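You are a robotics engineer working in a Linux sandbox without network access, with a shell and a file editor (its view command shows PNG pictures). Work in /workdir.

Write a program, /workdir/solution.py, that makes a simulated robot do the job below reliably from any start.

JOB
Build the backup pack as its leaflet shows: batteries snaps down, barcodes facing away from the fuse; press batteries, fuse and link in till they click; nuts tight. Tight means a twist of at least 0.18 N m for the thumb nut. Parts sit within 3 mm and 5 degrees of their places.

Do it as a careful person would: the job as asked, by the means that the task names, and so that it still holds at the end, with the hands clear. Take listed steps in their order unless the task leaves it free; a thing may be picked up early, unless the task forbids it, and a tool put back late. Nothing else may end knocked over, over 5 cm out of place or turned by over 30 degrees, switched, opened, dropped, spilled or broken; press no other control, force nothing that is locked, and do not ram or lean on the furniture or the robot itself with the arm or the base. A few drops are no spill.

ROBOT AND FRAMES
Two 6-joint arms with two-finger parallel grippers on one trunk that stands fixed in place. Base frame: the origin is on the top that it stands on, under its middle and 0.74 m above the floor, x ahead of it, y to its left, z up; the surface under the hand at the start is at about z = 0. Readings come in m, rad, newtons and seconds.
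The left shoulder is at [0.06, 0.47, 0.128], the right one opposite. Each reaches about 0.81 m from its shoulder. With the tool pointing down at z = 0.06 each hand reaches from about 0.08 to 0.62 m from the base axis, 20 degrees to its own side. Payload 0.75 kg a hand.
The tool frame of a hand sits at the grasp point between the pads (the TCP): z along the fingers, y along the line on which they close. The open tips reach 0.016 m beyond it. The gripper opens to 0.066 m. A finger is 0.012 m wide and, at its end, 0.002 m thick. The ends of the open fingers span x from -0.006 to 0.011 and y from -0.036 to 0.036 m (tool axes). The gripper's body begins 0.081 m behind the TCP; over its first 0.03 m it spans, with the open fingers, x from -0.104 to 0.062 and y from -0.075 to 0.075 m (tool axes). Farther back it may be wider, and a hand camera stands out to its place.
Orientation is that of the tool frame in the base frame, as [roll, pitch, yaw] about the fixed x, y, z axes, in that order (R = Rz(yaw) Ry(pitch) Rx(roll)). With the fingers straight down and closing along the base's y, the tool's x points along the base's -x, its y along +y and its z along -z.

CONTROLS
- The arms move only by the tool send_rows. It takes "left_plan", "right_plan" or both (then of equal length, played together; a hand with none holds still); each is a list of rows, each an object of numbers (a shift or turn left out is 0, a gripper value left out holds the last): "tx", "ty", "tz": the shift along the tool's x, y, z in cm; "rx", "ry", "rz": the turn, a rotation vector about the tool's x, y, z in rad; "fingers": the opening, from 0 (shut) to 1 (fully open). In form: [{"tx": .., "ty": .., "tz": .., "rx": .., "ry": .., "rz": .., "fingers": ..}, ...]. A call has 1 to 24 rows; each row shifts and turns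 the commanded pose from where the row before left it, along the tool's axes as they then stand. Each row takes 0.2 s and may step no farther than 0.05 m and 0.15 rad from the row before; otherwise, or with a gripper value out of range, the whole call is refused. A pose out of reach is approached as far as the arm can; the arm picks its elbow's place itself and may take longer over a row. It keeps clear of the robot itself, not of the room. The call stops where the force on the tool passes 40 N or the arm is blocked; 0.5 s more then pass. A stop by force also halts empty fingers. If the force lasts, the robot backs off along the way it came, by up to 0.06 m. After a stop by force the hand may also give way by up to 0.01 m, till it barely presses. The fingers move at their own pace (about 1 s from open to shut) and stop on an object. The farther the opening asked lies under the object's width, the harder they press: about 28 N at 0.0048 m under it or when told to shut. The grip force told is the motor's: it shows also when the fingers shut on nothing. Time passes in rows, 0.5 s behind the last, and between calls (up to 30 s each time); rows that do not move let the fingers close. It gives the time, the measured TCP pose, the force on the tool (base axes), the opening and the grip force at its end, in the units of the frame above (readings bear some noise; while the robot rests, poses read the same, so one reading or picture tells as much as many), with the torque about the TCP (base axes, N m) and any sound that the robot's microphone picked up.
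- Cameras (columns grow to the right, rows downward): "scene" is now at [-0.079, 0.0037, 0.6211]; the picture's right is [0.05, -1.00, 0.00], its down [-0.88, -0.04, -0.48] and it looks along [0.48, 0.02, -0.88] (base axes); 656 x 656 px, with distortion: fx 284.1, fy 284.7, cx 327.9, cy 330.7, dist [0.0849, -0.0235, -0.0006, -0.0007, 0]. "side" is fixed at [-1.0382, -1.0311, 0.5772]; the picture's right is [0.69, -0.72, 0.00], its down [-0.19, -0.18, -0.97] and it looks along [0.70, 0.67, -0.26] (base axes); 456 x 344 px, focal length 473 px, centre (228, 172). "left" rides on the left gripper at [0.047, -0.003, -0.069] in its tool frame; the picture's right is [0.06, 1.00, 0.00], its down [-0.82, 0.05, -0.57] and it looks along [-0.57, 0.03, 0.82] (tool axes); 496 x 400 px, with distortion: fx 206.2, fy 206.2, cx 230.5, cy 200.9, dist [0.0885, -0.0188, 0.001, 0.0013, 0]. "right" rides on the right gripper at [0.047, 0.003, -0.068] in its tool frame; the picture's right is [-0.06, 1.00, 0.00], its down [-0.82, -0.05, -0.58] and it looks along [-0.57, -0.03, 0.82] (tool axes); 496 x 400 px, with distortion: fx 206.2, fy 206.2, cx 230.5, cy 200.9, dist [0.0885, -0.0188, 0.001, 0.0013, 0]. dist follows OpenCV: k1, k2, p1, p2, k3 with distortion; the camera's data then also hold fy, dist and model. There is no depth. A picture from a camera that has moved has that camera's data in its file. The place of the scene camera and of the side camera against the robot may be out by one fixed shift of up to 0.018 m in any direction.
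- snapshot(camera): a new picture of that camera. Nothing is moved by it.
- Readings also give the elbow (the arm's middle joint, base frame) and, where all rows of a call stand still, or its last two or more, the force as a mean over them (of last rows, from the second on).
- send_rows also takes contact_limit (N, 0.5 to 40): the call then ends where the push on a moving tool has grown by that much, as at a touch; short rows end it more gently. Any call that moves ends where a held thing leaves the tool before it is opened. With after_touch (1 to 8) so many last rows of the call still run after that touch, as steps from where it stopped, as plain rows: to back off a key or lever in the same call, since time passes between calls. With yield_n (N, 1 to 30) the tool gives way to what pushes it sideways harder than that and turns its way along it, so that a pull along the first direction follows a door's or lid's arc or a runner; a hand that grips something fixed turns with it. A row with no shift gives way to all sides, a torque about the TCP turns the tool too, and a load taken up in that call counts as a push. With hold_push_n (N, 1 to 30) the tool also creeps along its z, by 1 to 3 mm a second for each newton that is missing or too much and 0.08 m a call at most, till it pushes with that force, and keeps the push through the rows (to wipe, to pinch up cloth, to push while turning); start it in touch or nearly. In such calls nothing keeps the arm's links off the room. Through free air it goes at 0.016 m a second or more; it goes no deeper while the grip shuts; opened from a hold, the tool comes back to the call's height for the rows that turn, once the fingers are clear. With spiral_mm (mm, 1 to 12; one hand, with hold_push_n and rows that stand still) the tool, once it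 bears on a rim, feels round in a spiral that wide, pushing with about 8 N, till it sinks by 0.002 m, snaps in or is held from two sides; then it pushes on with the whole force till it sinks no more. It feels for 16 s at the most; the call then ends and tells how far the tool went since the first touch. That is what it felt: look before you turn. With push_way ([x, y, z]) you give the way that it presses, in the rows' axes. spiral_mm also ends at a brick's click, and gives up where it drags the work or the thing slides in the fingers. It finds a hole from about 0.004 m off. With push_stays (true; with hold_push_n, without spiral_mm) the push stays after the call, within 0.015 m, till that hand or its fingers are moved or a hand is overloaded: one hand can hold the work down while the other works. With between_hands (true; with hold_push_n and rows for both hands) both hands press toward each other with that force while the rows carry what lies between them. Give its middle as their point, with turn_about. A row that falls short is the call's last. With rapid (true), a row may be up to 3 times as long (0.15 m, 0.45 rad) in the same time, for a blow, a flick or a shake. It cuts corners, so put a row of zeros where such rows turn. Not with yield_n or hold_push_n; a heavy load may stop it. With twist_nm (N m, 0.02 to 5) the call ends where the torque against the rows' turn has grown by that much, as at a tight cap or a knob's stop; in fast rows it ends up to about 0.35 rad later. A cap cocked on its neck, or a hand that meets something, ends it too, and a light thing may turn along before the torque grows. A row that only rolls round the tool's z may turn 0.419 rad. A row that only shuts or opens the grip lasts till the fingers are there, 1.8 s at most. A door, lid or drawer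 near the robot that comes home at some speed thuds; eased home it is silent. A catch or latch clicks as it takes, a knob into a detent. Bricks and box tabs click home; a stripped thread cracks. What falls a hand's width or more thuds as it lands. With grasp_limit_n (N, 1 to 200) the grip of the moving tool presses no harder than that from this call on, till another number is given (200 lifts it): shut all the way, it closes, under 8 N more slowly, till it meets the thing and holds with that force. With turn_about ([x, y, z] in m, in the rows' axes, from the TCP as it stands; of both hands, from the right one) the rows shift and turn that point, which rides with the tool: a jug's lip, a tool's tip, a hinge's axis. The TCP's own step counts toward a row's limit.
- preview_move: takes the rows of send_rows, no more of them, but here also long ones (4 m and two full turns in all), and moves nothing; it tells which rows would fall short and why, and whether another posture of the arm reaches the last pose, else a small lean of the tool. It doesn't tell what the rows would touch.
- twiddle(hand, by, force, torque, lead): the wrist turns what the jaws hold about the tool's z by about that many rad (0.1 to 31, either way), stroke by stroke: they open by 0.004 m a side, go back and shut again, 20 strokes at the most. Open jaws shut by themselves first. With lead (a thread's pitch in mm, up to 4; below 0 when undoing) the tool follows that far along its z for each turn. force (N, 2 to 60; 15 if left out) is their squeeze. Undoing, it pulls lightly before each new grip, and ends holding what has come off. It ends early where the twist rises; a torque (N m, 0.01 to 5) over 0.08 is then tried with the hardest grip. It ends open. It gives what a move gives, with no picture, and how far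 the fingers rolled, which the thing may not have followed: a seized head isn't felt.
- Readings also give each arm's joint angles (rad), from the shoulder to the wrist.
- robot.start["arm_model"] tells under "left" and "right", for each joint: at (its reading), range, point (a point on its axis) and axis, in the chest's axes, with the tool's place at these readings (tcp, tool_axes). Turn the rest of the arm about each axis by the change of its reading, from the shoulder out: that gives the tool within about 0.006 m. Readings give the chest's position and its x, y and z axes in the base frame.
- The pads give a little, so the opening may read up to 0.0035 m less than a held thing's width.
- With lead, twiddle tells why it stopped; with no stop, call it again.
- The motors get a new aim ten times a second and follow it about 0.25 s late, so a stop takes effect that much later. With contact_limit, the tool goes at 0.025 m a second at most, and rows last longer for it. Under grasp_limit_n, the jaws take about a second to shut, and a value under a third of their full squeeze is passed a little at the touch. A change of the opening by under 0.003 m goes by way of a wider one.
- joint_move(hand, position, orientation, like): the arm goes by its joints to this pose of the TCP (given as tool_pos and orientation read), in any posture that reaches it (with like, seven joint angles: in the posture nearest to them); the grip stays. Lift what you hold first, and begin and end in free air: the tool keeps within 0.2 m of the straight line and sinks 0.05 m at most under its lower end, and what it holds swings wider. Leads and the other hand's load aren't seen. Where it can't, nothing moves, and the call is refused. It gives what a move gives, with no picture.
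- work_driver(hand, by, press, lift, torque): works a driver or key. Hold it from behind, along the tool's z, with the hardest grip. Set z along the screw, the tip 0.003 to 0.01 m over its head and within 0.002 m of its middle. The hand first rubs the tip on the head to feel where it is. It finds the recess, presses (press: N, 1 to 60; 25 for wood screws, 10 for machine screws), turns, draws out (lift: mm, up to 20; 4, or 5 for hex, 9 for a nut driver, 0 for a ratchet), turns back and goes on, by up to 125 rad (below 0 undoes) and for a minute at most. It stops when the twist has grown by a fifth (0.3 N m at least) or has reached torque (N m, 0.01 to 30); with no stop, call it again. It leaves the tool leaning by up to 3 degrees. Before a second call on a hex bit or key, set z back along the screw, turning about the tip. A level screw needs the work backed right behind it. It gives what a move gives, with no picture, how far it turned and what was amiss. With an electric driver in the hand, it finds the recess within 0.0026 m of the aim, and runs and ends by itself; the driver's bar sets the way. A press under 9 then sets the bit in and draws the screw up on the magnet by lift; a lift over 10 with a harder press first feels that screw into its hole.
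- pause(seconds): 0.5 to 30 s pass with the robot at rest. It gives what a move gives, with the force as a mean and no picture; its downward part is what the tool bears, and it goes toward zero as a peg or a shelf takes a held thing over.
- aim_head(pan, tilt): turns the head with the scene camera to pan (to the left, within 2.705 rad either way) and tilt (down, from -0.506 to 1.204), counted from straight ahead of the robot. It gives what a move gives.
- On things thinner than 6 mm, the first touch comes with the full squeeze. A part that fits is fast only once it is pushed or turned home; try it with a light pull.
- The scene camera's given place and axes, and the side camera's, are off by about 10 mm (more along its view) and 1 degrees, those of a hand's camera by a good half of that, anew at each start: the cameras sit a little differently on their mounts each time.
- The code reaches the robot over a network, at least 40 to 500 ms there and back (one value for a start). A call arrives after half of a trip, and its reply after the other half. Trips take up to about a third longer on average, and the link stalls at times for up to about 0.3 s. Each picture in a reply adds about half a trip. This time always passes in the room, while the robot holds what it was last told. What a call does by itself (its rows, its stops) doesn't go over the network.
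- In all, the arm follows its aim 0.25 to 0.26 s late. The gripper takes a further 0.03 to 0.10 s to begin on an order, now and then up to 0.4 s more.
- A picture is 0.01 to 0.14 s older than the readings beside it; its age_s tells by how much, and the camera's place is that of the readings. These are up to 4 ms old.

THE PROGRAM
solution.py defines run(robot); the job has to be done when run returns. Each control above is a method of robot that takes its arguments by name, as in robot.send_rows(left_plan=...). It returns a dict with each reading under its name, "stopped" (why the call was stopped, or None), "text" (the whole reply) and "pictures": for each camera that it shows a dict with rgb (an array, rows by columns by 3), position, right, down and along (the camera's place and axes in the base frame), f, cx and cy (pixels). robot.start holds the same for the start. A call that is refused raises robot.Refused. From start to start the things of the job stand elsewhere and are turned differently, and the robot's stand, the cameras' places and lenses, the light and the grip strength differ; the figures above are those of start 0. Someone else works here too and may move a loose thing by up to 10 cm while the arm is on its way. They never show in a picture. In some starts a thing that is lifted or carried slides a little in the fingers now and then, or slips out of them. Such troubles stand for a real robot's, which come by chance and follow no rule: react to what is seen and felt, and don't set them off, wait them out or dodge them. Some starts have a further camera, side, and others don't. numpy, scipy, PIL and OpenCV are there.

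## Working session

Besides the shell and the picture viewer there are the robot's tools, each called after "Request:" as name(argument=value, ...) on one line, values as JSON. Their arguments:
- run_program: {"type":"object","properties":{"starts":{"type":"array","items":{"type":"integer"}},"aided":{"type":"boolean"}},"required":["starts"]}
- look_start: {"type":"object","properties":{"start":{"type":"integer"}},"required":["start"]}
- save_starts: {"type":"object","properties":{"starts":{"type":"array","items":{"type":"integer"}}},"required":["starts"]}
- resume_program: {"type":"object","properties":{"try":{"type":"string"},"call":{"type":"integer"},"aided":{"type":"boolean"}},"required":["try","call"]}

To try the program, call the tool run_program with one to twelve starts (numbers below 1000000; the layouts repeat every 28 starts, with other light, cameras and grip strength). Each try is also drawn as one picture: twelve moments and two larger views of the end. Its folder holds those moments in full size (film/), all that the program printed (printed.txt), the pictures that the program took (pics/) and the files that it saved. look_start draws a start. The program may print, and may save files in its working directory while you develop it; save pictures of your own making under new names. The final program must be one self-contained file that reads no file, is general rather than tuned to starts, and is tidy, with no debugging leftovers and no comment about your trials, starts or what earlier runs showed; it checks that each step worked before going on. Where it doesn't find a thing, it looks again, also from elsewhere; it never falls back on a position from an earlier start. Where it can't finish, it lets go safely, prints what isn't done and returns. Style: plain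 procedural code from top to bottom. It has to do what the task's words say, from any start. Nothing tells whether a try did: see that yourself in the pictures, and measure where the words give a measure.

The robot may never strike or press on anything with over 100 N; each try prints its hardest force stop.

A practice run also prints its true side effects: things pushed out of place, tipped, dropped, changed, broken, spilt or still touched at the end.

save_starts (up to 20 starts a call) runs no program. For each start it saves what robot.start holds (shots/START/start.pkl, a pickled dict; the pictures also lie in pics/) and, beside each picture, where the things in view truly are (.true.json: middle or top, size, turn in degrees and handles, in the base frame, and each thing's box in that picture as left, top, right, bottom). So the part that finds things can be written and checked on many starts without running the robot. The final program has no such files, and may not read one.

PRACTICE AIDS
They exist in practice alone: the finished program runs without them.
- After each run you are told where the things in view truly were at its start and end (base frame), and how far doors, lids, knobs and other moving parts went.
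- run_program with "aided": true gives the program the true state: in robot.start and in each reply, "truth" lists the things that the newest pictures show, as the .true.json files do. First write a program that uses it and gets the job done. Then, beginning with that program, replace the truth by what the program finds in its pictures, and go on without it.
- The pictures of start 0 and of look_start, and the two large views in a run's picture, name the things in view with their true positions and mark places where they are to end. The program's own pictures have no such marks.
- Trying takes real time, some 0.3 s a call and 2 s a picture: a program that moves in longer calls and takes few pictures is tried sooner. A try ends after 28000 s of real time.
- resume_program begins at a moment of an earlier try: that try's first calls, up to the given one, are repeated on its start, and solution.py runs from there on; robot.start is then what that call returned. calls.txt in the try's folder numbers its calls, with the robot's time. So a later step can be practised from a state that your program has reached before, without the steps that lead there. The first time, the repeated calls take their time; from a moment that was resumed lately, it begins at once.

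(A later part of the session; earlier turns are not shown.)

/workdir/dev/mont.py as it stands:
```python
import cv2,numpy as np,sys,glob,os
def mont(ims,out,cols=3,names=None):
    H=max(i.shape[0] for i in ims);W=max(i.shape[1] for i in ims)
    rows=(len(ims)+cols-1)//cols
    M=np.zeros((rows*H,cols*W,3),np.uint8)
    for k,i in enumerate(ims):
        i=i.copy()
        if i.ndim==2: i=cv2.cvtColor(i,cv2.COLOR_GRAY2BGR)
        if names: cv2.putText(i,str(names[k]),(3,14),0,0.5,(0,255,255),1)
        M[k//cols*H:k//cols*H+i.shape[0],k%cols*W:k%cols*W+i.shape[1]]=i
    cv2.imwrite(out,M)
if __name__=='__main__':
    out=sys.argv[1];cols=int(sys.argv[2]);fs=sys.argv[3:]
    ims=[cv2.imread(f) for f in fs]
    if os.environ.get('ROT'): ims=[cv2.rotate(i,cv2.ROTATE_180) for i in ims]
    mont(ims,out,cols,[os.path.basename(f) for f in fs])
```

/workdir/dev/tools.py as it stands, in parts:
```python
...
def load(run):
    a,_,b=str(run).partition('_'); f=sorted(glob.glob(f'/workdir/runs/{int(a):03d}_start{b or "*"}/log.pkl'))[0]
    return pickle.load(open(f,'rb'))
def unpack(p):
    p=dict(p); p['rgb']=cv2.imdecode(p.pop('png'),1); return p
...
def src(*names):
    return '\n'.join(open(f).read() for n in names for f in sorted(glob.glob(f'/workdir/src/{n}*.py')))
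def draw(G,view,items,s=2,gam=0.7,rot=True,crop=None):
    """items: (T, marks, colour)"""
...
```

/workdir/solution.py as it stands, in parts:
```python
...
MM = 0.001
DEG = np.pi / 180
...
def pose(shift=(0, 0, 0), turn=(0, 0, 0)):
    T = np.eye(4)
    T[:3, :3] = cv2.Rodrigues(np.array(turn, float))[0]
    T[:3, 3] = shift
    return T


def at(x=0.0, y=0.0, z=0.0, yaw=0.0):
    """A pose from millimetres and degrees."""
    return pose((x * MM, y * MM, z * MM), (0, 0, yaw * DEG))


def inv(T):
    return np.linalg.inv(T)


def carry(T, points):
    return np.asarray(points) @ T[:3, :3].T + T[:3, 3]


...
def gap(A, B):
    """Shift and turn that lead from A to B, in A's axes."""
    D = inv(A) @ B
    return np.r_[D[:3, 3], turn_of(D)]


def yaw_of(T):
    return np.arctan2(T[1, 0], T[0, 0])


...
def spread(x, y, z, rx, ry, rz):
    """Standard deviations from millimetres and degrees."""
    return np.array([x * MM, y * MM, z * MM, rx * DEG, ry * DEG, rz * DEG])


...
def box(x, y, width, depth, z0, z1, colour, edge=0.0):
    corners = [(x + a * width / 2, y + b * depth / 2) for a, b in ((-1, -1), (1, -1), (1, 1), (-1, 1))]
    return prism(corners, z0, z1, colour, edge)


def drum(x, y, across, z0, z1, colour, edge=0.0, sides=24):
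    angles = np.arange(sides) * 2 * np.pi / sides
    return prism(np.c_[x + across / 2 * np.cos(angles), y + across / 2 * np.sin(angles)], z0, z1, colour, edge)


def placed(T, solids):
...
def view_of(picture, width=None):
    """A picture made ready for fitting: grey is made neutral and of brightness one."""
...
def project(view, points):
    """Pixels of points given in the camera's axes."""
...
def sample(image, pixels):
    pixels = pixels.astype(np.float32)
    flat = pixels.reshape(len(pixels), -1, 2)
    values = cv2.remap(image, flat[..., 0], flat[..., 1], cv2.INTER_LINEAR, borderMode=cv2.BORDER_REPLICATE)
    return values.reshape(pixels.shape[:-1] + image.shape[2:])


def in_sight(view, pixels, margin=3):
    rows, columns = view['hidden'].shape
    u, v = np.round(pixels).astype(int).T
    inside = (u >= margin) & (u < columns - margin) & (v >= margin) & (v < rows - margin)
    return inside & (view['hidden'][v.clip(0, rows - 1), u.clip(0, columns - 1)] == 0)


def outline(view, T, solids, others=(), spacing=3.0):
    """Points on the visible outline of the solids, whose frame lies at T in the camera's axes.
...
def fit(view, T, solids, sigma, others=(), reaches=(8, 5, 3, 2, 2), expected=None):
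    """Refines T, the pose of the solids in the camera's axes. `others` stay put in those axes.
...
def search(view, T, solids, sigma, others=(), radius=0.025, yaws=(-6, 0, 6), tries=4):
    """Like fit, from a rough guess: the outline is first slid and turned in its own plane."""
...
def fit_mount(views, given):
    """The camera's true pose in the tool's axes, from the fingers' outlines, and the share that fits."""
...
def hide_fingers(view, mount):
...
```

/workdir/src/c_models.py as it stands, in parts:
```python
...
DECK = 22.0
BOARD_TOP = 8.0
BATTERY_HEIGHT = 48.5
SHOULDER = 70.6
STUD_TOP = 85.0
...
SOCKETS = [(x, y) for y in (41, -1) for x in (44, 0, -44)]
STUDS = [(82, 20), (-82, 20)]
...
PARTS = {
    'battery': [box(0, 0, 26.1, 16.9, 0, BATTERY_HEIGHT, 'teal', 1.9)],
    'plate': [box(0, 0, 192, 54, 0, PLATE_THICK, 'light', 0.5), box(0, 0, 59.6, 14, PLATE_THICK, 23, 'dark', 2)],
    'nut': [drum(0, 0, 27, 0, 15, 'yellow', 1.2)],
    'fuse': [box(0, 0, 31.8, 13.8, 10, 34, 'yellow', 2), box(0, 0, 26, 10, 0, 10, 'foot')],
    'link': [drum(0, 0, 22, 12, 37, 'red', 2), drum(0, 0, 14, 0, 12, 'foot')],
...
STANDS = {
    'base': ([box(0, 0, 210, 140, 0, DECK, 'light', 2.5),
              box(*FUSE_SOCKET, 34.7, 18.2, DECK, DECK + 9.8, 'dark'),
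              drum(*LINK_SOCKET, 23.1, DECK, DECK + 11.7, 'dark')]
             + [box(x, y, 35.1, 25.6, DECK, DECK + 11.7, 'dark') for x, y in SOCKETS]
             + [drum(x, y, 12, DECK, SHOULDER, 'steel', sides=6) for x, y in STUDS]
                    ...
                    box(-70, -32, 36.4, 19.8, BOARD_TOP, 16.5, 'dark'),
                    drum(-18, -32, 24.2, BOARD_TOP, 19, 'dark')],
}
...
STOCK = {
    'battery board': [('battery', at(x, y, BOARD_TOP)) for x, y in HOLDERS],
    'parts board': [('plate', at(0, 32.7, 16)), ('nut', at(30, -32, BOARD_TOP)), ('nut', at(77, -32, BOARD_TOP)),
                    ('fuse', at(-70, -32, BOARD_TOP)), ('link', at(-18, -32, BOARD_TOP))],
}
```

```bash
cd /workdir && cp -r src tmp/src_v1 && python3 - <<'EOF'
import re
p='src/c_models.py'; s=open(p).read()
s=s.replace("""    'battery': [box(0, 0, 26.1, 16.9, 0, BATTERY_HEIGHT, 'teal', 1.9)],""",
"""    'battery': [box(0, 0, 26.1, 16.9, 0, BATTERY_HEIGHT, 'teal', 1.9),
                box(-12, -7.8, 4, 3, -0.5, BATTERY_HEIGHT - 1.5, 'stripe')],""")
s=s.replace("""                    drum(-18, -32, 24.2, BOARD_TOP, 19, 'dark')],""","""                    drum(-18, -32, 24.2, BOARD_TOP, 19, 'dark')],""")
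open(p,'w').write(s)
EOF
cat > src/f_arm.py <<'EOF'

# ---------------------------------------------------------------- the arms

UPPER_ARM = np.array([0.05955, 0.3])
FOREARM = 0.3
WRIST_TO_TOOL = 0.1997
EASY_REACH = 0.59
FULL_OPENING = 0.066
SIDE = {'right': 1, 'left': -1}
# How far each joint gives under a torque (rad per N m).
GIVE = np.array([0, 1 / 300, 1 / 800, 0, 0, 0])


class Trouble(Exception):
    """A step that could not be done."""


def about(axis, angle):
    return pose(turn=np.eye(3)[axis] * angle)


def shoulder(hand):
    return np.array([0.06, -0.47 * SIDE[hand], 0.128])


def forward(hand, q):
    side = SIDE[hand]
    return (pose(shoulder(hand)) @ about(2, side * q[0]) @ about(1, q[1])
            @ pose((UPPER_ARM[0], 0, UPPER_ARM[1])) @ about(1, q[2] - np.pi / 2) @ pose((FOREARM, 0, 0))
            @ about(0, side * q[3]) @ about(1, q[4]) @ pose((WRIST_TO_TOOL, 0, 0))
            @ about(0, side * q[5]) @ about(1, np.pi / 2))


def wrist_of(hand, T):
    """The way from the shoulder to the wrist."""
    return T[:3, 3] - WRIST_TO_TOOL * T[:3, 2] - shoulder(hand)


def inverse(hand, T):
    """Joint angles for a tool pose; an arm that can't reach it comes out stretched."""
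    side = SIDE[hand]
    wrist = wrist_of(hand, T)
    upper, far = np.linalg.norm(UPPER_ARM), np.linalg.norm(wrist)
    kink = np.arctan2(*UPPER_ARM)
    bend = np.arccos(np.clip((far ** 2 - upper ** 2 - FOREARM ** 2) / (2 * upper * FOREARM), -1, 1))
    lean = np.arctan2(np.hypot(*wrist[:2]), wrist[2]) - np.arctan2(FOREARM * np.sin(bend), upper + FOREARM * np.cos(bend))
    swing = np.arctan2(wrist[1], wrist[0])
    M = inv(about(2, swing) @ about(1, lean + bend - np.pi / 2)) @ T @ about(1, -np.pi / 2)
    return np.array([side * swing, lean - kink, bend + kink, side * np.arctan2(M[1, 0], -M[2, 0]),
                     np.arccos(np.clip(M[0, 0], -1, 1)), side * np.arctan2(M[0, 1], M[0, 2])])


def new_arm(robot, hand):
    arm = dict(robot=robot, hand=hand, learned=np.zeros((6, 2)), doubt=np.tile(np.eye(2) * 0.002 ** 2, (6, 1, 1)),
               shift=np.zeros(3), skew=np.eye(3), errors={}, held=None, heard='')
    take_reading(arm, robot.start)
    lose_aim(arm)
    return arm


def take_reading(arm, reply):
    hand = arm['hand']
    arm['read'] = pose(reply[hand + '_tool_pos'])
    arm['read'][:3, :3] = Rotation.from_euler('xyz', reply[hand + '_orientation']).as_matrix()
    arm['joints'] = inverse(hand, arm['read'])
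    arm['width'] = reply[hand + '_grip_width']
    arm['force'] = np.array(reply[hand + '_contact_force'])
    arm['heard'] += str(reply.get('heard') or '')
    arm['reply'] = reply


def tool(arm):
    """Where the tool truly is: the reading, put right by what its camera last saw."""
    T = pose(arm['read'][:3, 3] + arm['shift'])
    T[:3, :3] = arm['skew'] @ arm['read'][:3, :3]
    return T


def as_read(arm, T):
    read = pose(T[:3, 3] - arm['shift'])
    read[:3, :3] = arm['skew'].T @ T[:3, :3]
    return read


def bands(arm, q):
    """Each joint's sag under the arm's weight, and half the width of its dead band (rad)."""
    droop = 0.052 * np.hypot(*wrist_of(arm['hand'], forward(arm['hand'], q))[:2]) - 0.0045
    sag = np.array([0, droop, 0.0085, 0, 0.0005, 0])
    slack = np.array([0.005, 0.0035 + 0.38 * abs(droop), 0.0075, 0.0015, 0.001, 0.0045])
    return sag + arm['learned'][:, 0], np.maximum(slack + arm['learned'][:, 1], 0)


def lose_aim(arm):
    """After a call that set the arm's aim by itself, takes it to be where the arm rests."""
    arm['aim'] = forward(arm['hand'], arm['joints'] - bands(arm, arm['joints'])[0])
    arm['aim known'] = False


def regain_aim(arm):
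    """In free air, gives the arm an aim that is known exactly."""
    lose_aim(arm)
    hand, aim = arm['hand'], arm['aim']
    take_reading(arm, arm['robot'].joint_move(
        hand=hand, position=aim[:3, 3].tolist(), like=list(arm['reply'][hand + '_joint angles']),
        orientation=Rotation.from_matrix(aim[:3, :3]).as_euler('xyz').tolist()))
    arm['aim known'] = True


def send(arm, rows, **options):
    """Plays rows. Returns whether all of them ran."""
    for first in range(0, len(rows), 24):
        reply = arm['robot'].send_rows(**{arm['hand'] + '_plan': rows[first:first + 24]}, **options)
        take_reading(arm, reply)
        if reply['stopped'] or 'short by' in reply['text'] or 'out of reach' in reply['text']:
            lose_aim(arm)
            return False
    return True


def rows_through(arm, aims):
    """Rows that lead the arm's aim through these poses."""
    rows = []
    for aim in aims:
        while True:
            step = gap(arm['aim'], aim)
            size = max(np.linalg.norm(step[:3]) / 0.048, np.linalg.norm(step[3:]) / 0.145, 1.0)
            step /= size
            rows.append(dict(zip(('tx', 'ty', 'tz', 'rx', 'ry', 'rz'), (step * [100, 100, 100, 1, 1, 1]).tolist())))
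            arm['aim'] = arm['aim'] @ pose(step[:3], step[3:])
            if size == 1.0:
                break
    return rows


def joint_path(arm, goals, stride):
    """Joint angles along straight lines through true tool poses, about `stride` apart."""
    hand = arm['hand']
    path = []
    start, start_q = arm['read'], arm['joints']
    for goal in goals:
        goal = as_read(arm, goal)
        goal_q = inverse(hand, goal)
        roll = SIDE[hand] * np.array([start_q[5], goal_q[5]])
        A, B = start @ about(2, -roll[0]), goal @ about(2, -roll[1])
        way = gap(A, B)
        turn = np.linalg.norm(way[3:] + [0, 0, roll[1] - roll[0]])
        count = int(max(np.linalg.norm(way[:3]) / stride, turn / 0.125)) + 1
        for t in np.arange(1, count + 1) / count:
            path.append(inverse(hand, A @ pose(t * way[:3], t * way[3:]) @ about(2, roll[0] + t * (roll[1] - roll[0]))))
        start, start_q = goal, goal_q
    return path


def learn_bands(arm, before, way):
    """Refines each joint's sag and dead band from where it came to rest (a small Kalman filter)."""
    sag, slack = bands(arm, arm['joints'])
    surprise = arm['joints'] - inverse(arm['hand'], arm['aim']) - sag + way * slack
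    moved = arm['joints'] - before
    for j in range(6):
        arm['doubt'][j] += np.eye(2) * (0.0003 ** 2 + (0.003 * np.linalg.norm(moved[:3])) ** 2)
        if moved[j] * way[j] > 0.002:
            H = np.array([1, -way[j]])
            gain = arm['doubt'][j] @ H / (H @ arm['doubt'][j] @ H + 0.0022 ** 2)
            arm['learned'][j] += gain * np.clip(surprise[j], -0.006, 0.006)
            arm['doubt'][j] -= np.outer(gain, H @ arm['doubt'][j])


def move(arm, *goals, stride=0.03, width=None, push=None):
    """Moves the tool through true poses, leading each joint by its dead band.

    With push (N) the tool is expected to meet something, and ends bearing down with that force.
    """
    hand = arm['hand']
    before = last = arm['joints']
    way = np.zeros(6)
    aims = []
    for q in joint_path(arm, goals, stride):
        turning = np.abs(q - last) > 0.0008
        way = np.where(turning, np.sign(q - last), way)
        last = np.where(turning, q, last)
        sag, slack = bands(arm, q)
        aims.append(q - sag + way * slack)
    if push:
        lever = np.array([forward(hand, q)[2, 3] - forward(hand, q + nudge)[2, 3] for nudge in np.eye(6) * 1e-4]) / 1e-4
        count = int(push / 4) + 1
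        aims += [aims[-1] + GIVE * lever * push * (k + 1) / count for k in range(count)]
    rows = rows_through(arm, [forward(hand, q) for q in aims + aims[-1:]])
    if width is not None:
        rows[0]['fingers'] = min(width / FULL_OPENING, 1.0)
    done = send(arm, rows)
    if done and push is None and arm['aim known']:
        learn_bands(arm, before, way)
    return done


def grip(arm, width):
    send(arm, [dict(fingers=min(width / FULL_OPENING, 1.0))])


def raised(T, height):
    return pose((0, 0, height)) @ T


def settle(arm, goal, within, stride=0.012):
    """Brings the tool to a pose, to within that much sideways."""
    for _ in range(4):
        if not move(arm, goal, stride=stride):
            raise Trouble(f"the {arm['hand']} hand can't get to its place")
        miss = gap(goal, tool(arm))
        log('settle', miss / spread(1, 1, 1, 1, 1, 1))
        if np.linalg.norm((tool(arm) - goal)[:2, 3]) < within and abs(miss[5]) < 0.45 * DEG * within / MM:
            return
EOF
cat > src/g_look.py <<'EOF'

# ---------------------------------------------------------------- looking

# The spot between the pads that holds a part, in the tool's axes.
PADS = at(3, 0, 8)


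def upright(x, y, yaw, z=0.0):
    return pose((x, y, z), (0, 0, yaw))


def solids_of(world, stand, but=None):
    """A stand with the parts that are on it."""
    return STANDS[stand] + [s for part in world['parts'] if part['on'] == stand and part is not but
                            for s in placed(part['at'], PARTS[part['kind']])]


def scene_view(robot):
    return view_of(robot.snapshot(camera='scene')['pictures']['scene'])


def find_stand(view, world, stand, around, radius=0.13):
    """A stand's pose from the scene camera, or None."""
    T, share, count = search(view, inv(view['camera']) @ around, solids_of(world, stand),
                             spread(30, 30, 15, 0.7, 0.7, 10), radius=radius, yaws=range(-42, 43, 7), tries=6)
    if share < 0.5:
        return None
    eye, found = view['camera'][:3, 3], view['camera'] @ T
    spot = eye + (found[:3, 3] - eye) * eye[2] / (eye[2] - found[2, 3])
    return upright(spot[0], spot[1], yaw_of(found))


def hand_view(arm):
    hand = arm['hand']
    view = view_of(arm['robot'].snapshot(camera=hand)['pictures'][hand], arm['width'])
    if 'mount' in arm:
        hide_fingers(view, arm['mount'])
    return view


def camera_pose(arm):
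    return tool(arm) @ arm['mount']


def calibrate(arm):
    """Finds how the hand's camera sits on its mount."""
    arm.pop('mount', None)
    views = []
    for width in (0.025, FULL_OPENING):
        grip(arm, width)
        views.append(hand_view(arm))
    mount, share = fit_mount(views, inv(arm['read']) @ views[-1]['camera'])
    arm['mount'] = mount
    log('calibrate', share)
    return share


def held_solids(arm):
    """What the hand holds, in its camera's axes."""
    if arm['held'] is None:
        return []
    solids = placed(inv(arm['mount']) @ arm['held']['at'], PARTS[arm['held']['kind']])
    return [dict(solid, colour='clutter') for solid in solids]


def error_key(arm, world, stand, T):
    """The readings' error is kept for each stand and each way in which the hand faces it."""
    return stand, int(np.round(yaw_of(inv(world[stand]) @ T) / (np.pi / 2))) % 4


def sight_stand(arm, view, world, stand):
    """Puts the arm's reading right from its picture of a stand. Returns whether the stand was seen."""
    guess = inv(camera_pose(arm)) @ world[stand]
    solids, others = solids_of(world, stand), held_solids(arm)
    key = error_key(arm, world, stand, tool(arm))
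    T, share, count = guess, 0.0, 0
    if key in arm['errors']:
        T, share, count = fit(view, guess, solids, spread(3, 3, 3, 1, 1, 1), others)
    if share < 0.7:
        found = search(view, guess, solids, spread(15, 15, 10, 4, 4, 4), others, 0.04)
        T, share, count = max((T, share, count), found, key=lambda f: f[1])
    log('sight', stand, share, count, gap(guess, T) / spread(1, 1, 1, 1, 1, 1), view=view, T=T, solids=solids, others=others)
    if share < 0.55 or count < 40:
        return False
    true = world[stand] @ inv(T) @ inv(arm['mount'])
    arm['shift'] = true[:3, 3] - arm['read'][:3, 3]
    arm['skew'] = true[:3, :3] @ arm['read'][:3, :3].T
    arm['errors'][key] = arm['errors'][stand] = arm['shift'], arm['skew']
    return True


def sight_part(arm, view, world, part, sigma=spread(2, 2, 0.3, 1, 1, 3)):
    """A part's pose on its stand as the hand's picture shows it, and the share of its outline that fits."""
    stand = inv(camera_pose(arm)) @ world[part['on']]
    others = placed(stand, solids_of(world, part['on'], but=part)) + held_solids(arm)
    T, share, count = fit(view, stand @ part['at'], PARTS[part['kind']], sigma, others)
    log('part', part['kind'], share, count, gap(stand @ part['at'], T) / spread(1, 1, 1, 1, 1, 1), view=view, T=T, solids=PARTS[part['kind']], others=others)
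    return inv(stand) @ T, share if count >= 10 else 0.0


def sight_held(arm, view):
    """Finds how the part sits between the pads. Returns the share of its outline that fits."""
    part = arm['held']
    solids = placed(inv(PADS) @ part['at'], PARTS[part['kind']])
    before = inv(arm['mount']) @ PADS
    sigma = spread(1.5, 0.4, 1.5, 0.5, 2, 0.7)
    T, share, count = fit(view, before, solids, sigma)
    if share < 0.7:
        for slide in (3, 6, 10):
            for tip in (0, 8, -8):
                found = fit(view, before @ at(z=slide) @ about(1, tip * DEG), solids, 1.5 * sigma)
                if found[1] > share + 0.1:
                    T, share, count = found
    log('held', part['kind'], share, count, gap(before, T) / spread(1, 1, 1, 1, 1, 1), view=view, T=T, solids=solids)
    if share > 0.5:
        part['at'] = arm['mount'] @ T @ inv(PADS) @ part['at']
    return share


def label_tint(arm, view, battery):
    """How teal the label's place on a battery's near side is, against the side's lower part.

    The barcode's label is black on white and comes out near 0; the other side comes out near 1.
    """
    T = inv(camera_pose(arm)) @ battery
    side = np.sign(inv(T)[1, 3])
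    tints = []
    for low, high in ((31, 37), (19, 25)):
        x, z = np.meshgrid(np.linspace(-7, 7, 15), np.linspace(low, high, 5))
        pixels = project(view, carry(T, np.c_[x.ravel(), np.full(x.size, side * 8.45), z.ravel()] * MM))
        pixels = pixels[in_sight(view, pixels)]
        if len(pixels) < 25:
            return None
        red, green, blue = sample(view['rgb'], pixels).mean(0)[0]  if False else sample(view['rgb'], pixels).mean(0)
        tints.append(1 - 2 * red / (green + blue))
    log('tints', np.array(tints))
    return tints[0] / tints[1] if tints[1] > 0.08 else None
EOF
sed -i 's/sample(view\[.rgb.\], pixels).mean(0)\[0\]  if False else //' src/g_look.py
cat > src/h_handle.py <<'EOF'

# ---------------------------------------------------------------- picking and placing

# The tool's axes in a thing's frame: fingers down, closing along x, the camera on the robot's side.
DOWN = np.array([[0, -1, 0, 0], [-1, 0, 0, 0], [0, 0, -1, 0], [0, 0, 0, 1.0]])
FINGERTIPS = at(3, 0, 16)
HEIGHTS = {'battery': BATTERY_HEIGHT, 'plate': 23, 'nut': 15, 'fuse': 34, 'link': 37}
CLEAR_HEIGHT = 0.105


def hand_at(x, y, z, yaw=0.0, lean=0.0):
    """The tool's pose with the fingertips at a place (mm); it leans away from its camera's side."""
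    return at(x, y, z, yaw) @ DOWN @ about(1, lean * DEG) @ inv(FINGERTIPS)


def lowest(arm, T):
    """How high the lowest point of the fingers and their load is, with the tool at T."""
    return min((T @ FINGERTIPS)[2, 3], (T @ arm['held']['at'])[2, 3] if arm['held'] else 1)


def travel(arm, world, stand, goal, width=None):
    """Takes the tool up, across and down to a pose near a stand."""
    here = tool(arm)
    if not arm['aim known']:
        move(arm, raised(here, max(CLEAR_HEIGHT - lowest(arm, here), 0.02)), stride=0.02)
        regain_aim(arm)
    before = arm['shift'], arm['skew']
    start = as_read(arm, raised(tool(arm), max(CLEAR_HEIGHT - lowest(arm, tool(arm)), 0)))
    known = arm['errors']
    arm['shift'], arm['skew'] = known.get(error_key(arm, world, stand, goal), known.get(stand, (np.zeros(3), before[1])))
    start[:3, 3] += arm['shift']
    start[:3, :3] = arm['skew'] @ start[:3, :3]
    goals = [start, raised(goal, max(CLEAR_HEIGHT - lowest(arm, goal), 0))]
    for k, T in enumerate(goals):
        wrist = wrist_of(arm['hand'], as_read(arm, T))
        top = np.sqrt(max(EASY_REACH ** 2 - wrist[0] ** 2 - wrist[1] ** 2, 0))
        floor = (tool(arm), goal)[k][2, 3] - T[2, 3]
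        goals[k] = raised(T, max(min(top - wrist[2], 0), floor))
    if not move(arm, *goals, goal, width=width):
        raise Trouble(f"the {arm['hand']} hand can't get to the {stand}")


def look(arm, world, stand):
    view = hand_view(arm)
    if not sight_stand(arm, view, world, stand):
        raise Trouble(f'the {stand} is not in sight')
    return view


def off_by(arm, goal):
    """How far the tool is from a pose, sideways, with its tilt counted in."""
    return np.linalg.norm((tool(arm) - goal)[:2, 3]) + 0.1 * np.linalg.norm(gap(goal, tool(arm))[3:])


def pick(arm, world, part, grasp, width, opening):
    """Takes a part from its stand. The grasp is the tool's pose in the part's frame."""
    stand = part['on']
    above = HEIGHTS[part['kind']] * MM - (grasp @ FINGERTIPS)[2, 3]
    goal = world[stand] @ part['at'] @ grasp
    first = error_key(arm, world, stand, goal) not in arm['errors']
    travel(arm, world, stand, raised(goal, above + (0.035 if first else 0.018)), opening * MM)
    for _ in range(3):
        view = look(arm, world, stand)
        seen, share = sight_part(arm, view, world, part)
        if share < 0.45:
            raise Trouble(f"the {part['kind']} is not where it was")
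        goal = world[stand] @ seen @ grasp
        if off_by(arm, goal) < 0.006 and not first:
            break
        first = False
        move(arm, raised(goal, above + 0.018), stride=0.015)
    settle(arm, raised(goal, above + 0.003), (opening - width) / 2 * MM - 0.0015)
    move(arm, goal, stride=0.008, push=0)
    log('at grasp', gap(goal, tool(arm)) / spread(1, 1, 1, 1, 1, 1), arm['force'])
    grip(arm, 0)
    log('gripped', arm['width'] * 1000, gap(goal, tool(arm)) / spread(1, 1, 1, 1, 1, 1), arm['force'])
    if not -3.5 < arm['width'] / MM - width < 2:
        raise Trouble(f"the fingers did not close on the {part['kind']}")
    miss = gap(goal @ PADS, tool(arm) @ PADS) * [1, 0, 1, 0, 1, 0]
    part.update(on='hand', at=PADS @ inv(pose(miss[:3], miss[3:])) @ inv(grasp @ PADS), width=arm['width'])
    arm['held'] = part
    move(arm, raised(tool(arm), 0.022), stride=0.008, push=0)


def line_up(arm, world, seat, rim, within):
    """Brings the held part to just above where it first meets its seat on the base."""
    part = arm['held']
    goal = world['base'] @ seat @ inv(part['at'])
    first = error_key(arm, world, 'base', goal) not in arm['errors']
    travel(arm, world, 'base', raised(goal, rim + (0.03 if first else 0.014)))
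    for _ in range(4):
        if abs(arm['width'] - part['width']) > 0.003:
            raise Trouble(f"the {part['kind']} has slipped out of the fingers")
        view = hand_view(arm)
        sight_held(arm, view)
        if not sight_stand(arm, view, world, 'base'):
            raise Trouble('the base is not in sight')
        goal = world['base'] @ seat @ inv(part['at'])
        if off_by(arm, goal) < 0.005 and not first:
            break
        first = False
        move(arm, raised(goal, rim + 0.012), stride=0.015)
    settle(arm, raised(goal, rim + 0.0025), within, stride=0.005)
    return goal


def let_go(arm, part, seat, opening):
    """Opens the fingers on a part that stands on the base, and draws them up clear of it."""
    move(arm, tool(arm), push=0)
    grip(arm, opening * MM)
    arm['held'] = None
    part.update(on='base', at=seat)
    move(arm, raised(tool(arm), 0.035), stride=0.012, push=0)


def plug_in(arm, world, seat, rim, opening):
    """Puts the held part into its socket and presses it till it clicks."""
    part = arm['held']
    arm['heard'] = ''
    for _ in range(3):
        goal = line_up(arm, world, seat, rim, 0.0013)
        move(arm, raised(goal, 0.003), stride=0.004, push=3)
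        left = (tool(arm) - goal)[2, 3]
        log('entered', gap(world['base'] @ seat, tool(arm) @ part['at']) / spread(1, 1, 1, 1, 1, 1), arm['force'])
        if left < rim - 0.0035:
            break
        move(arm, raised(tool(arm), 0.015), stride=0.008, push=0)
    else:
        raise Trouble(f"the {part['kind']} does not go into its socket")
    for force in (13, 19, 25):
        move(arm, raised(tool(arm), (goal - tool(arm))[2, 3]), stride=0.004, push=force)
        log('pressed', force, gap(world['base'] @ seat, tool(arm) @ part['at']) / spread(1, 1, 1, 1, 1, 1), arm['force'], arm['heard'])
        if arm['heard']:
            break
    let_go(arm, part, seat, opening)
EOF
cat > src/i_job.py <<'EOF'

# ---------------------------------------------------------------- the job

ROUGH_PLACES = {'base': (0.16, 0.0), 'battery board': (0.16, 0.28), 'parts board': (0.16, -0.24)}
RELAY = at(3, -52, DECK)


def park(arm):
    here = tool(arm)
    rest = upright(0.25, -0.33 * SIDE[arm['hand']], -90 * DEG) @ hand_at(0, 0, 150)
    height = max(here[2, 3], rest[2, 3])
    up = max(CLEAR_HEIGHT - lowest(arm, here), 0)
    wrist = wrist_of(arm['hand'], arm['read'])
    top = np.sqrt(max(EASY_REACH ** 2 - wrist[0] ** 2 - wrist[1] ** 2, 0))
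    move(arm, raised(here, max(min(up, top - wrist[2]), 0)), raised(rest, height - rest[2, 3]), rest, stride=0.04)
    if not arm['aim known']:
        regain_aim(arm)


def near_shoulder(arm, world, part, limit):
    place = (world[part['on']] @ part['at'])[:3, 3]
    return np.hypot(*(place - shoulder(arm['hand']))[:2]) < limit


def get_ready(robot):
    world = dict(parts=[dict(kind=kind, on=stand, at=T) for stand in STOCK for kind, T in STOCK[stand]])
    view = view_of(robot.start['pictures']['scene'])
    for stand, (x, y) in ROUGH_PLACES.items():
        world[stand] = find_stand(view, world, stand, upright(x, y, -90 * DEG))
    arms = [new_arm(robot, hand) for hand in ('left', 'right')]
    for arm in arms:
        park(arm)
        calibrate(arm)
    return world, arms


def read_barcodes(arm, world, row):
    """Finds which way round the batteries of a row stand."""
    goal = world['battery board'] @ row[1]['at'] @ hand_at(0, 0, 85)
    travel(arm, world, 'battery board', goal, 0.04)
    view = look(arm, world, 'battery board')
    if off_by(arm, goal) > 0.008:
        move(arm, raised(goal, -0.01))
        view = look(arm, world, 'battery board')
    for part in row:
        seen, share = sight_part(arm, view, world, part)
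        tint = label_tint(arm, view, world['battery board'] @ seen)
        log('tint', tint)
        if tint < 0.45:
            part['at'] = part['at'] @ at(yaw=180)


def fit_battery(arm, world, part, socket):
    turned = part['at'][0, 0] < 0
    if near_shoulder(arm, world, part, 0.158):
        grasp, width, opening = hand_at(-4 if turned else 4, 0, 34, -90, 25), 16.9, 26
    else:
        grasp, width, opening = hand_at(0, 0, 30, 180 if turned else 0), 26.1, 38
    pick(arm, world, part, grasp, width, opening)
    plug_in(arm, world, at(*socket, DECK), 0.0117, width + 8)


def fit_batteries(arm, world):
    batteries = [part for part in world['parts'] if part['kind'] == 'battery']
    for first in (0, 3):
        row = batteries[first:first + 3]
        read_barcodes(arm, world, row)
        for k in (1, 0, 2):
            fit_battery(arm, world, row[k], SOCKETS[first + 2 - k])
            checkpoint('battery%d' % (first + k))
    park(arm)


def the(world, kind):
    return [part for part in world['parts'] if part['kind'] == kind]


def fit_plate(arm, world):
    plate, = the(world, 'plate')
    seat = at(0, STUDS[0][1], SHOULDER)
    pick(arm, world, plate, hand_at(0, 0, 9), 59.6, 66)
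    goal = line_up(arm, world, seat, (STUD_TOP - SHOULDER) * MM, 0.0008)
    checkpoint('plate over')
    move(arm, goal, stride=0.003, push=2)
    log('entered', gap(world['base'] @ seat, tool(arm) @ plate['at']) / spread(1, 1, 1, 1, 1, 1), arm['force'])
    let_go(arm, plate, seat, 66)
    view = look(arm, world, 'base')
    sight_part(arm, view, world, plate, spread(2, 2, 5, 3, 3, 2))
EOF
cat > dev/rec.py <<'EOF'


# ---- development only: record every call ----
import pickle as _pk, os as _os
np.set_printoptions(precision=2, suppress=True, linewidth=200)
_N = [0]
STATE = {}
def checkpoint(name):
    if 'world' in STATE:
        _pk.dump((STATE['world'], [{k: v for k, v in a.items() if k not in ('robot', 'reply')} for a in STATE['arms']]), open('state_%s.pkl' % name.replace(' ', '_'), 'wb'))
        log('CHECKPOINT', name)
def restore(robot, blob):
    import base64
    world, arms = _pk.loads(base64.b64decode(blob))
    for a in arms:
        a['robot'] = robot
        if a['hand'] + '_tool_pos' in robot.start: take_reading(a, robot.start)
    STATE.update(world=world, arms=arms)
    return world, arms
def log(*a, view=None, T=None, solids=None, others=(), more=()):
    tag = ''
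    if view is not None:
        _N[0] += 1; tag = '[%03d]' % _N[0]
        REC.note('view', n=_N[0], what=a, T=T, solids=_pk.dumps(solids), others=_pk.dumps(others), width=view['width'], hidden=np.packbits(view['hidden']))
    print('%4d %6.1f' % (REC.n, REC.clock), tag, *[round(float(x), 3) if isinstance(x, (float, np.floating)) else x for x in a], file=REC.out, flush=True)
class _Rec:
    def __init__(s, robot):
        s._r = robot; s.start = robot.start; s.Refused = robot.Refused; s.log = [('start', {}, s._pack(robot.start))]; s.n = 0; s.clock = 0
        s.out = open('log.txt', 'w')
    def _pack(s, r):
        r = dict(r); pics = {}
        for c, p in r.get('pictures', {}).items():
            p = dict(p); p['png'] = cv2.imencode('.jpg', p.pop('rgb'), [cv2.IMWRITE_JPEG_QUALITY, 97, cv2.IMWRITE_JPEG_SAMPLING_FACTOR, cv2.IMWRITE_JPEG_SAMPLING_FACTOR_444])[1]; pics[c] = p
        r['pictures'] = pics
        return r
    def note(s, kind, **kw):
        s.log.append(('note', dict(kw, kind=kind), {}))
    def __getattr__(s, n):
        def f(**kw):
            r = getattr(s._r, n)(**kw); s.log.append((n, kw, s._pack(r))); s.n += 1; s.clock = r.get('clock', s.clock)
            extra = [l for l in r['text'].split('\n') if not l.startswith(('clock', 'left_', 'right_', 'chest', 'head pan', 'taken', 'left joints', 'right joints'))]
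            if extra or r.get('stopped'): print('%4d %6.1f   >' % (s.n, s.clock), n, r.get('stopped'), extra, file=s.out, flush=True)
            return r
        return f
_run = run
REC = None
def run(robot):
    global REC
    REC = _Rec(robot)
    try:
        _run(REC)
    finally:
        _pk.dump(REC.log, open('log.pkl', 'wb'))
EOF
cat > dev/mk.sh <<'EOF'
#!/bin/bash
# mk.sh X.py [state.pkl]
cd /workdir; cat src/[a-z]_*.py dev/$1 dev/rec.py > solution.py
if [ -n "$2" ]; then echo "BLOB='$(base64 -w0 $2)'" >> solution.py; fi
python3 -m py_compile solution.py
EOF
cat > dev/x6.py <<'EOF'

def run(robot):
    world,arms=get_ready(robot); STATE.update(world=world,arms=arms); L,R=arms
    checkpoint('ready')
    fit_batteries(L,world); checkpoint('batteries')
    fit_plate(R,world); checkpoint('plate')
EOF
cat > dev/ov.py <<'EOF'
"""ov.py run n1 n2 ... : overlays into tmp/m.png"""
import sys,os; sys.path.insert(0,'/workdir/dev')
from tools import *
exec(src('a','b','c','d','e'))
def noted(run):
    L=load(run); out={}; pic=None
    for n,kw,r in L[1:]:
        if n=='snapshot': pic=list(r['pictures'].values())[0]
        if n=='note' and kw['kind']=='view': out[kw['n']]=(pic,kw)
    return out
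def un(x): return pickle.loads(x) if isinstance(x,bytes) else x
def view_n(N,n):
    pic,kw=N[n]; v=view_of(unpack(pic),kw['width']); v['hidden']=np.unpackbits(kw['hidden'])[:v['hidden'].size].reshape(v['hidden'].shape)
    return v,kw['T'],un(kw['solids']),un(kw['others'])
if __name__=='__main__':
    N=noted(sys.argv[1]); ims=[]; s=float(os.environ.get('S',1.3)); crop=eval(os.environ.get('CROP','None'))
    for a in sys.argv[2:]:
        items=[]
        for n,c in zip(a.split('+'),[(0,255,0),(255,0,255),(0,255,255),(255,255,0)]):
            v,T,so,ot=view_n(N,int(n))
            if T is not None and not os.environ.get('RAW'): items.append((T,outline(v,T,so,placed(inv(T),ot)),c))
        v['hidden'][:]=0
        ims.append(draw(globals(),v,items,s=s,rot=v['width'] is not None,crop=crop))
    mont(ims,'/workdir/tmp/m.png',int(os.environ.get('C',min(len(ims),2 if len(ims)==4 else 3))),sys.argv[2:])
EOF
python3 - <<'EOF'
import sys; sys.path.insert(0,'/workdir/dev')
from tools import *
L=load('6_4')
for n,kw,r in L:
    if 'snap' in r.get('text','') and n!='snapshot': print({k:v for k,v in r.items() if 'heard' in k}); break
EOF
bash dev/mk.sh x6.py
```

```text
{'heard': 'snap'}
```

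Request:
run_program(starts=[20], aided=true)

```text
start 20: the program crashed; ended at 150 s after 94 calls; force stops 0; side effects: none; picture: runs/013_start20/film.png
truly, at the start (base frame, m): backup pack base middle [0.15, 0.049, 0.043], turned -98.0 degrees; clamp plate middle [0.167, -0.241, 0.028], turned -88.0 degrees; backup battery middle [0.194, 0.366, 0.032], turned -92.0 degrees; backup battery middle [0.192, 0.306, 0.032], turned 88.0 degrees; backup battery middle [0.189, 0.246, 0.032], turned -92.0 degrees; backup battery middle [0.139, 0.368, 0.032], turned 88.0 degrees; backup battery middle [0.137, 0.308, 0.032], turned -92.0 degrees; backup battery middle [0.134, 0.248, 0.032], turned -92.0 degrees; thumb nut middle [0.103, -0.273, 0.016], turned 92.0 degrees; thumb nut middle [0.104, -0.32, 0.016], turned 92.0 degrees; fuse carrier middle [0.1, -0.173, 0.025], turned -88.0 degrees; link plug middle [0.101, -0.225, 0.027], turned 92.0 degrees; teal t-shirt middle [0.365, -0.481, 0.011], its own corners (two of the hem, then the upper outer ends) [[0.485, -0.457, 0.013], [0.483, -0.522, 0.009], [0.397, -0.551, 0.009], [0.398, -0.408, 0.011]], the middle of its top edge [0.49, -0.478, 0.008], 28% lying open; yellow t-shirt middle [0.315, 0.519, 0.011], its own corners (two of the hem, then the upper outer ends) [[0.435, 0.543, 0.013], [0.433, 0.478, 0.009], [0.347, 0.449, 0.009], [0.348, 0.592, 0.011]], the middle of its top edge [0.44, 0.522, 0.008], 27% lying open; box leaflet middle [0.621, -0.412, 0.133], turned -90.0 degrees; battery board middle [0.157, 0.308, 0.011], turned -92.0 degrees
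truly, at the end (base frame, m): backup pack base middle [0.15, 0.049, 0.043], turned -98.0 degrees; clamp plate middle [0.167, -0.241, 0.028], turned -88.0 degrees; backup battery middle [0.185, -0.001, 0.045], turned -98.0 degrees; backup battery middle [0.19, 0.043, 0.045], turned -99.0 degrees; backup battery middle [0.197, 0.087, 0.045], turned -98.0 degrees; backup battery middle [0.139, 0.369, 0.032], turned 88.0 degrees; backup battery middle [0.159, 0.047, 0.047], turned -99.0 degrees; backup battery middle [0.134, 0.249, 0.032], turned -92.0 degrees; thumb nut middle [0.103, -0.273, 0.016], turned 92.0 degrees; thumb nut middle [0.104, -0.32, 0.016], turned 92.0 degrees; fuse carrier middle [0.1, -0.173, 0.025], turned -88.0 degrees; link plug middle [0.101, -0.225, 0.027], turned 92.0 degrees; backup pack leaflet middle [0.369, 0.033, 0.133], turned -93.0 degrees; clamp board middle [0.134, -0.242, 0.009], turned -88.0 degrees; teal t-shirt middle [0.365, -0.481, 0.011], its own corners (two of the hem, then the upper outer ends) [[0.485, -0.457, 0.013], [0.483, -0.522, 0.009], [0.397, -0.551, 0.009], [0.398, -0.408, 0.011]], the middle of its top edge [0.49, -0.478, 0.008], 28% lying open; battery board middle [0.157, 0.308, 0.011], turned -92.0 degrees
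Traceback (most recent call last):
  File "solution.py", line 1043, in run
    _run(REC)
    ~~~~^^^^^
  File "solution.py", line 991, in run
    fit_batteries(L,world); checkpoint('batteries')
    ~~~~~~~~~~~~~^^^^^^^^^
  File "solution.py", line 967, in fit_batteries
    fit_battery(arm, world, row[k], SOCKETS[first + 2 - k])
    ~~~~~~~~~~~^^^^^^^^^^^^^^^^^^^^^^^^^^^^^^^^^^^^^^^^^^^^
  File "solution.py", line 958, in fit_battery
    plug_in(arm, world, at(*socket, DECK), 0.0117, width + 8)
    ~~~~~~~^^^^^^^^^^^^^^^^^^^^^^^^^^^^^^^^^^^^^^^^^^^^^^^^^^
  File "solution.py", line 884, in plug_in
    goal = line_up(arm, world, seat, rim, 0.0013)
  File "solution.py", line 866, in line_up
    settle(arm, raised(goal, rim + 0.0025), within, stride=0.005)
    ~~~~~~^^^^^^^^^^^^^^^^^^^^^^^^^^^^^^^^^^^^^^^^^^^^^^^^^^^^^^^
  File "solution.py", line 622, in settle
    raise Trouble(f"the {arm['hand']} hand can't get to its place")
<run_path>.Trouble: the left hand can't get to its place
```

```bash
cd /workdir; cut -c1-200 runs/013_start20/log.txt
```

```text
   6    8.3  calibrate 0.997
  12   16.7  calibrate 0.983
  12   16.7  CHECKPOINT ready
  14   19.2 [001] sight battery board 0.949 431 [-8.89  2.13  3.15 -3.07  0.54  1.12]
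  16   21.3 [002] sight battery board 0.867 383 [ 1.73 -0.26  0.45  0.13 -0.32  0.07]
  16   21.3 [003] part battery 1.0 52 [-0.07 -0.2   0.01 -0.23 -0.08 -0.09]
  16   21.3  tints [0.2  0.32]
  16   21.3  tint 0.623
  16   21.3 [004] part battery 1.0 47 [-0.03  0.09 -0.02 -0.02 -0.06 -0.01]
  16   21.3  tints [0.02 0.42]
  16   21.3  tint 0.037
  16   21.3 [005] part battery 1.0 34 [ 0.13  0.   -0.    0.05 -0.02  0.42]
  16   21.3  tints [0.19 0.3 ]
  16   21.3  tint 0.625
  18   23.7 [006] sight battery board 0.949 464 [-0.31  0.29  0.28 -0.02  0.06  0.04]
  18   23.7 [007] part battery 1.0 68 [ 0.19 -0.01 -0.01  0.16 -0.22  0.13]
  19   25.7  settle [ 0.24  0.4   0.86 -0.11  0.15  0.7 ]
  20   27.3  at grasp [-0.69 -0.37  0.35 -0.16  0.22 -0.33] [0.7 0.  0.4]
  21   28.5  gripped 25.0 [ 0.32 -0.21  1.25 -0.04  0.34 -0.45] [ 0.7 -0.3  5.2]
  25   38.4 [008] held battery 1.0 73 [-0.51  0.01 -0.11 -0.08 -1.26  0.02]
  25   38.4 [009] sight base 0.96 410 [-6.91 10.31  1.29 -0.29  1.2  -0.32]
  27   40.6 [010] held battery 0.959 70 [ 0.28 -0.03 -0.29  0.01 -0.46 -0.02]
  27   40.6 [011] sight base 0.955 358 [-0.03 -0.15 -0.08 -0.17 -0.06  0.23]
  28   42.8  settle [ 1.01 -0.1   0.19 -0.08  0.16  0.13]
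  29   44.6  entered [ 1.12  1.55 10.67  0.44 -0.74  0.53] [-1.3  4.1 16.9]
  32   48.0 [012] held battery 1.0 73 [-0.   -0.03 -0.12  0.08 -1.34 -0.13]
  32   48.0 [013] sight base 0.919 351 [ 0.21 -0.17  0.08 -0.12 -0.03  0.01]
  33   50.3  settle [-0.35 -0.88  0.24 -0.03 -0.08 -0.35]
  34   52.1  entered [-0.3  -0.27  5.96  0.28 -0.17 -0.51] [0.3 2.1 7.5]
  35   54.4   > send_rows None ['heard: snap']
  35   54.4  pressed 13 [-0.14  0.06  0.56  0.28 -0.17 -0.57] [-1.8  1.4 15.4] snap
  38   58.4  CHECKPOINT battery1
  41   66.2 [014] sight battery board 0.871 318 [-2.39  1.02  0.31 -0.03  0.42 -0.04]
  41   66.2 [015] part battery 1.0 49 [-0.    0.04 -0.02 -0.   -0.02 -0.08]
  42   68.2  settle [ 0.25  0.73 -0.22  0.22 -0.18 -0.01]
  43   69.8  at grasp [ 0.46  1.12  1.98 -0.07 -0.07  0.05] [-0.2 -0.1  1.1]
  44   71.1  gripped 25.2 [ 1.08  1.6   2.58 -0.3  -0.01  0.11] [0.5 0.6 2.1]
  47   76.0 [016] held battery 0.808 42 [ 0.2  -0.13 -0.19  0.18  0.59 -0.13]
  47   76.0 [017] sight base 0.918 412 [ 1.16 -0.45  0.77 -0.14 -0.27 -0.06]
  49   78.3 [018] held battery 0.788 41 [ 0.29 -0.06 -0.24  0.12  0.88 -0.13]
  49   78.3 [019] sight base 0.913 409 [-0.08  0.28 -0.39  0.17  0.06  0.09]
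  50   80.2  settle [-0.06 -0.64 -0.71  0.06  0.07  0.14]
  51   82.1  entered [ 1.    0.33  9.6   0.38 -0.47  0.08] [-1.4  3.2 14.7]
  54   85.8 [020] held battery 1.0 53 [ 0.08  0.35  1.84 -0.16 -3.24  0.09]
  54   85.8 [021] sight base 0.906 403 [-0.32  0.27 -0.13  0.1   0.03  0.01]
  56   87.6 [022] held battery 1.0 53 [-0.04  0.12  0.11 -0.02 -0.07  0.01]
  56   87.6 [023] sight base 0.914 417 [ 0.51 -0.48  0.29 -0.08 -0.17 -0.06]
  57   89.6  settle [ 1.06  0.83  0.17 -0.02  0.39  0.02]
  58   90.8  settle [-1.09 -1.18 -1.31  0.15 -0.12  0.01]
  59   92.0  settle [-0.62 -0.54 -0.59  0.1  -0.12  0.01]
  60   93.8  entered [ 0.17  0.82  5.75  0.35 -0.39  0.18] [0.5 1.6 7.9]
  61   96.1   > send_rows None ['heard: snap']
  61   96.1  pressed 13 [ 0.    0.77  1.35  0.46 -0.56  0.01] [-0.6  1.7 17.5] snap
  64  100.2  CHECKPOINT battery0
  66  103.8 [024] sight battery board 0.828 288 [ 5.98 -1.55  1.49 -0.05 -1.34 -0.08]
  66  103.8 [025] part battery 1.0 50 [ 0.08  0.13 -0.02 -0.05 -0.14 -0.17]
  68  105.8 [026] sight battery board 0.815 295 [ 0.25 -0.02 -0.16  0.02  0.06 -0.12]
  68  105.8 [027] part battery 1.0 50 [ 0.1   0.11 -0.02 -0.04 -0.18  0.03]
  69  107.7  settle [ 0.96 -0.24  0.94  0.17  0.04 -0.4 ]
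  70  109.3  at grasp [ 0.09  0.89  0.53 -0.03  0.22  0.23] [0.2 0.2 0.5]
  71  110.8  gripped 25.0 [ 0.21  1.39  0.93 -0.03  0.33  0.23] [ 0.7 -1.2  2.1]
  74  117.0 [028] held battery 0.981 51 [-0.72  0.06  0.05  0.   -1.2   0.05]
  74  117.0 [029] sight base 0.949 337 [-1.92  1.14  0.77 -0.09  0.51 -0.24]
  75  119.2  settle [ 1.4   0.17  2.32 -0.24 -0.13 -0.13]
  76  120.4  settle [ 0.08  0.57 -3.12 -0.02 -0.02 -0.01]
  77  122.4  entered [-0.05  0.59  5.13 -0.09 -0.14 -0.1 ] [-0.1 -1.5  8.2]
  78  124.6   > send_rows None ['heard: snap']
  78  124.6  pressed 13 [ 0.02  0.6   0.23 -0.08 -0.24 -0.38] [-0.1  0.9 14.3] snap
  81  128.7  CHECKPOINT battery2
  83  132.3 [030] sight battery board 0.941 321 [-7.4  -0.05  0.15 -0.1   1.38 -0.12]
  83  132.3 [031] part battery 0.96 48 [-0.01 -0.21  0.02 -0.23 -0.04 -0.2 ]
  83  132.3  tints [0.23 0.35]
  83  132.3  tint 0.653
  83  132.3 [032] part battery 1.0 35 [ 0.25  0.1   0.   -0.02 -0.17  0.1 ]
  83  132.3  tints [0.22 0.35]
  83  132.3  tint 0.638
  83  132.3 [033] part battery 1.0 32 [ 0.09 -0.01 -0.    0.05 -0.03 -0.05]
  83  132.3  tints [0.02 0.37]
  83  132.3  tint 0.046
  85  135.0 [034] sight battery board 0.934 342 [-0.09  0.52  0.13  0.06  0.04  0.26]
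  85  135.0 [035] part battery 1.0 50 [ 0.06  0.14 -0.01 -0.03 -0.05 -0.19]
  86  136.9  settle [ 0.97  1.33  0.22 -0.23  0.    0.28]
  87  138.6  at grasp [ 1.06  1.02 -0.08 -0.   -0.11  0.39] [ 0.  -0.4  1.7]
  88  139.8  gripped 25.0 [ 0.96  1.13  0.62 -0.23  0.12  0.22] [-0.7 -0.5  5. ]
  91  145.2 [036] held battery 0.96 48 [-0.65 -0.15 -0.02  0.16 -1.26 -0.01]
  91  145.2 [037] sight base 0.99 400 [0.41 0.44 0.5  0.43 0.01 0.25]
  92  147.1  settle [ 1.77  2.35  3.27 -0.66  0.05  0.17]
  93  148.3  settle [ 1.67  0.46  0.66 -0.04  0.05  0.28]
  94  149.5   > send_rows stopped in row 2 (left hand): the held thing left the tool; the commanded pose is now the measured one ['stopped in row 2 (left hand): the held thing left the tool; the comma
```

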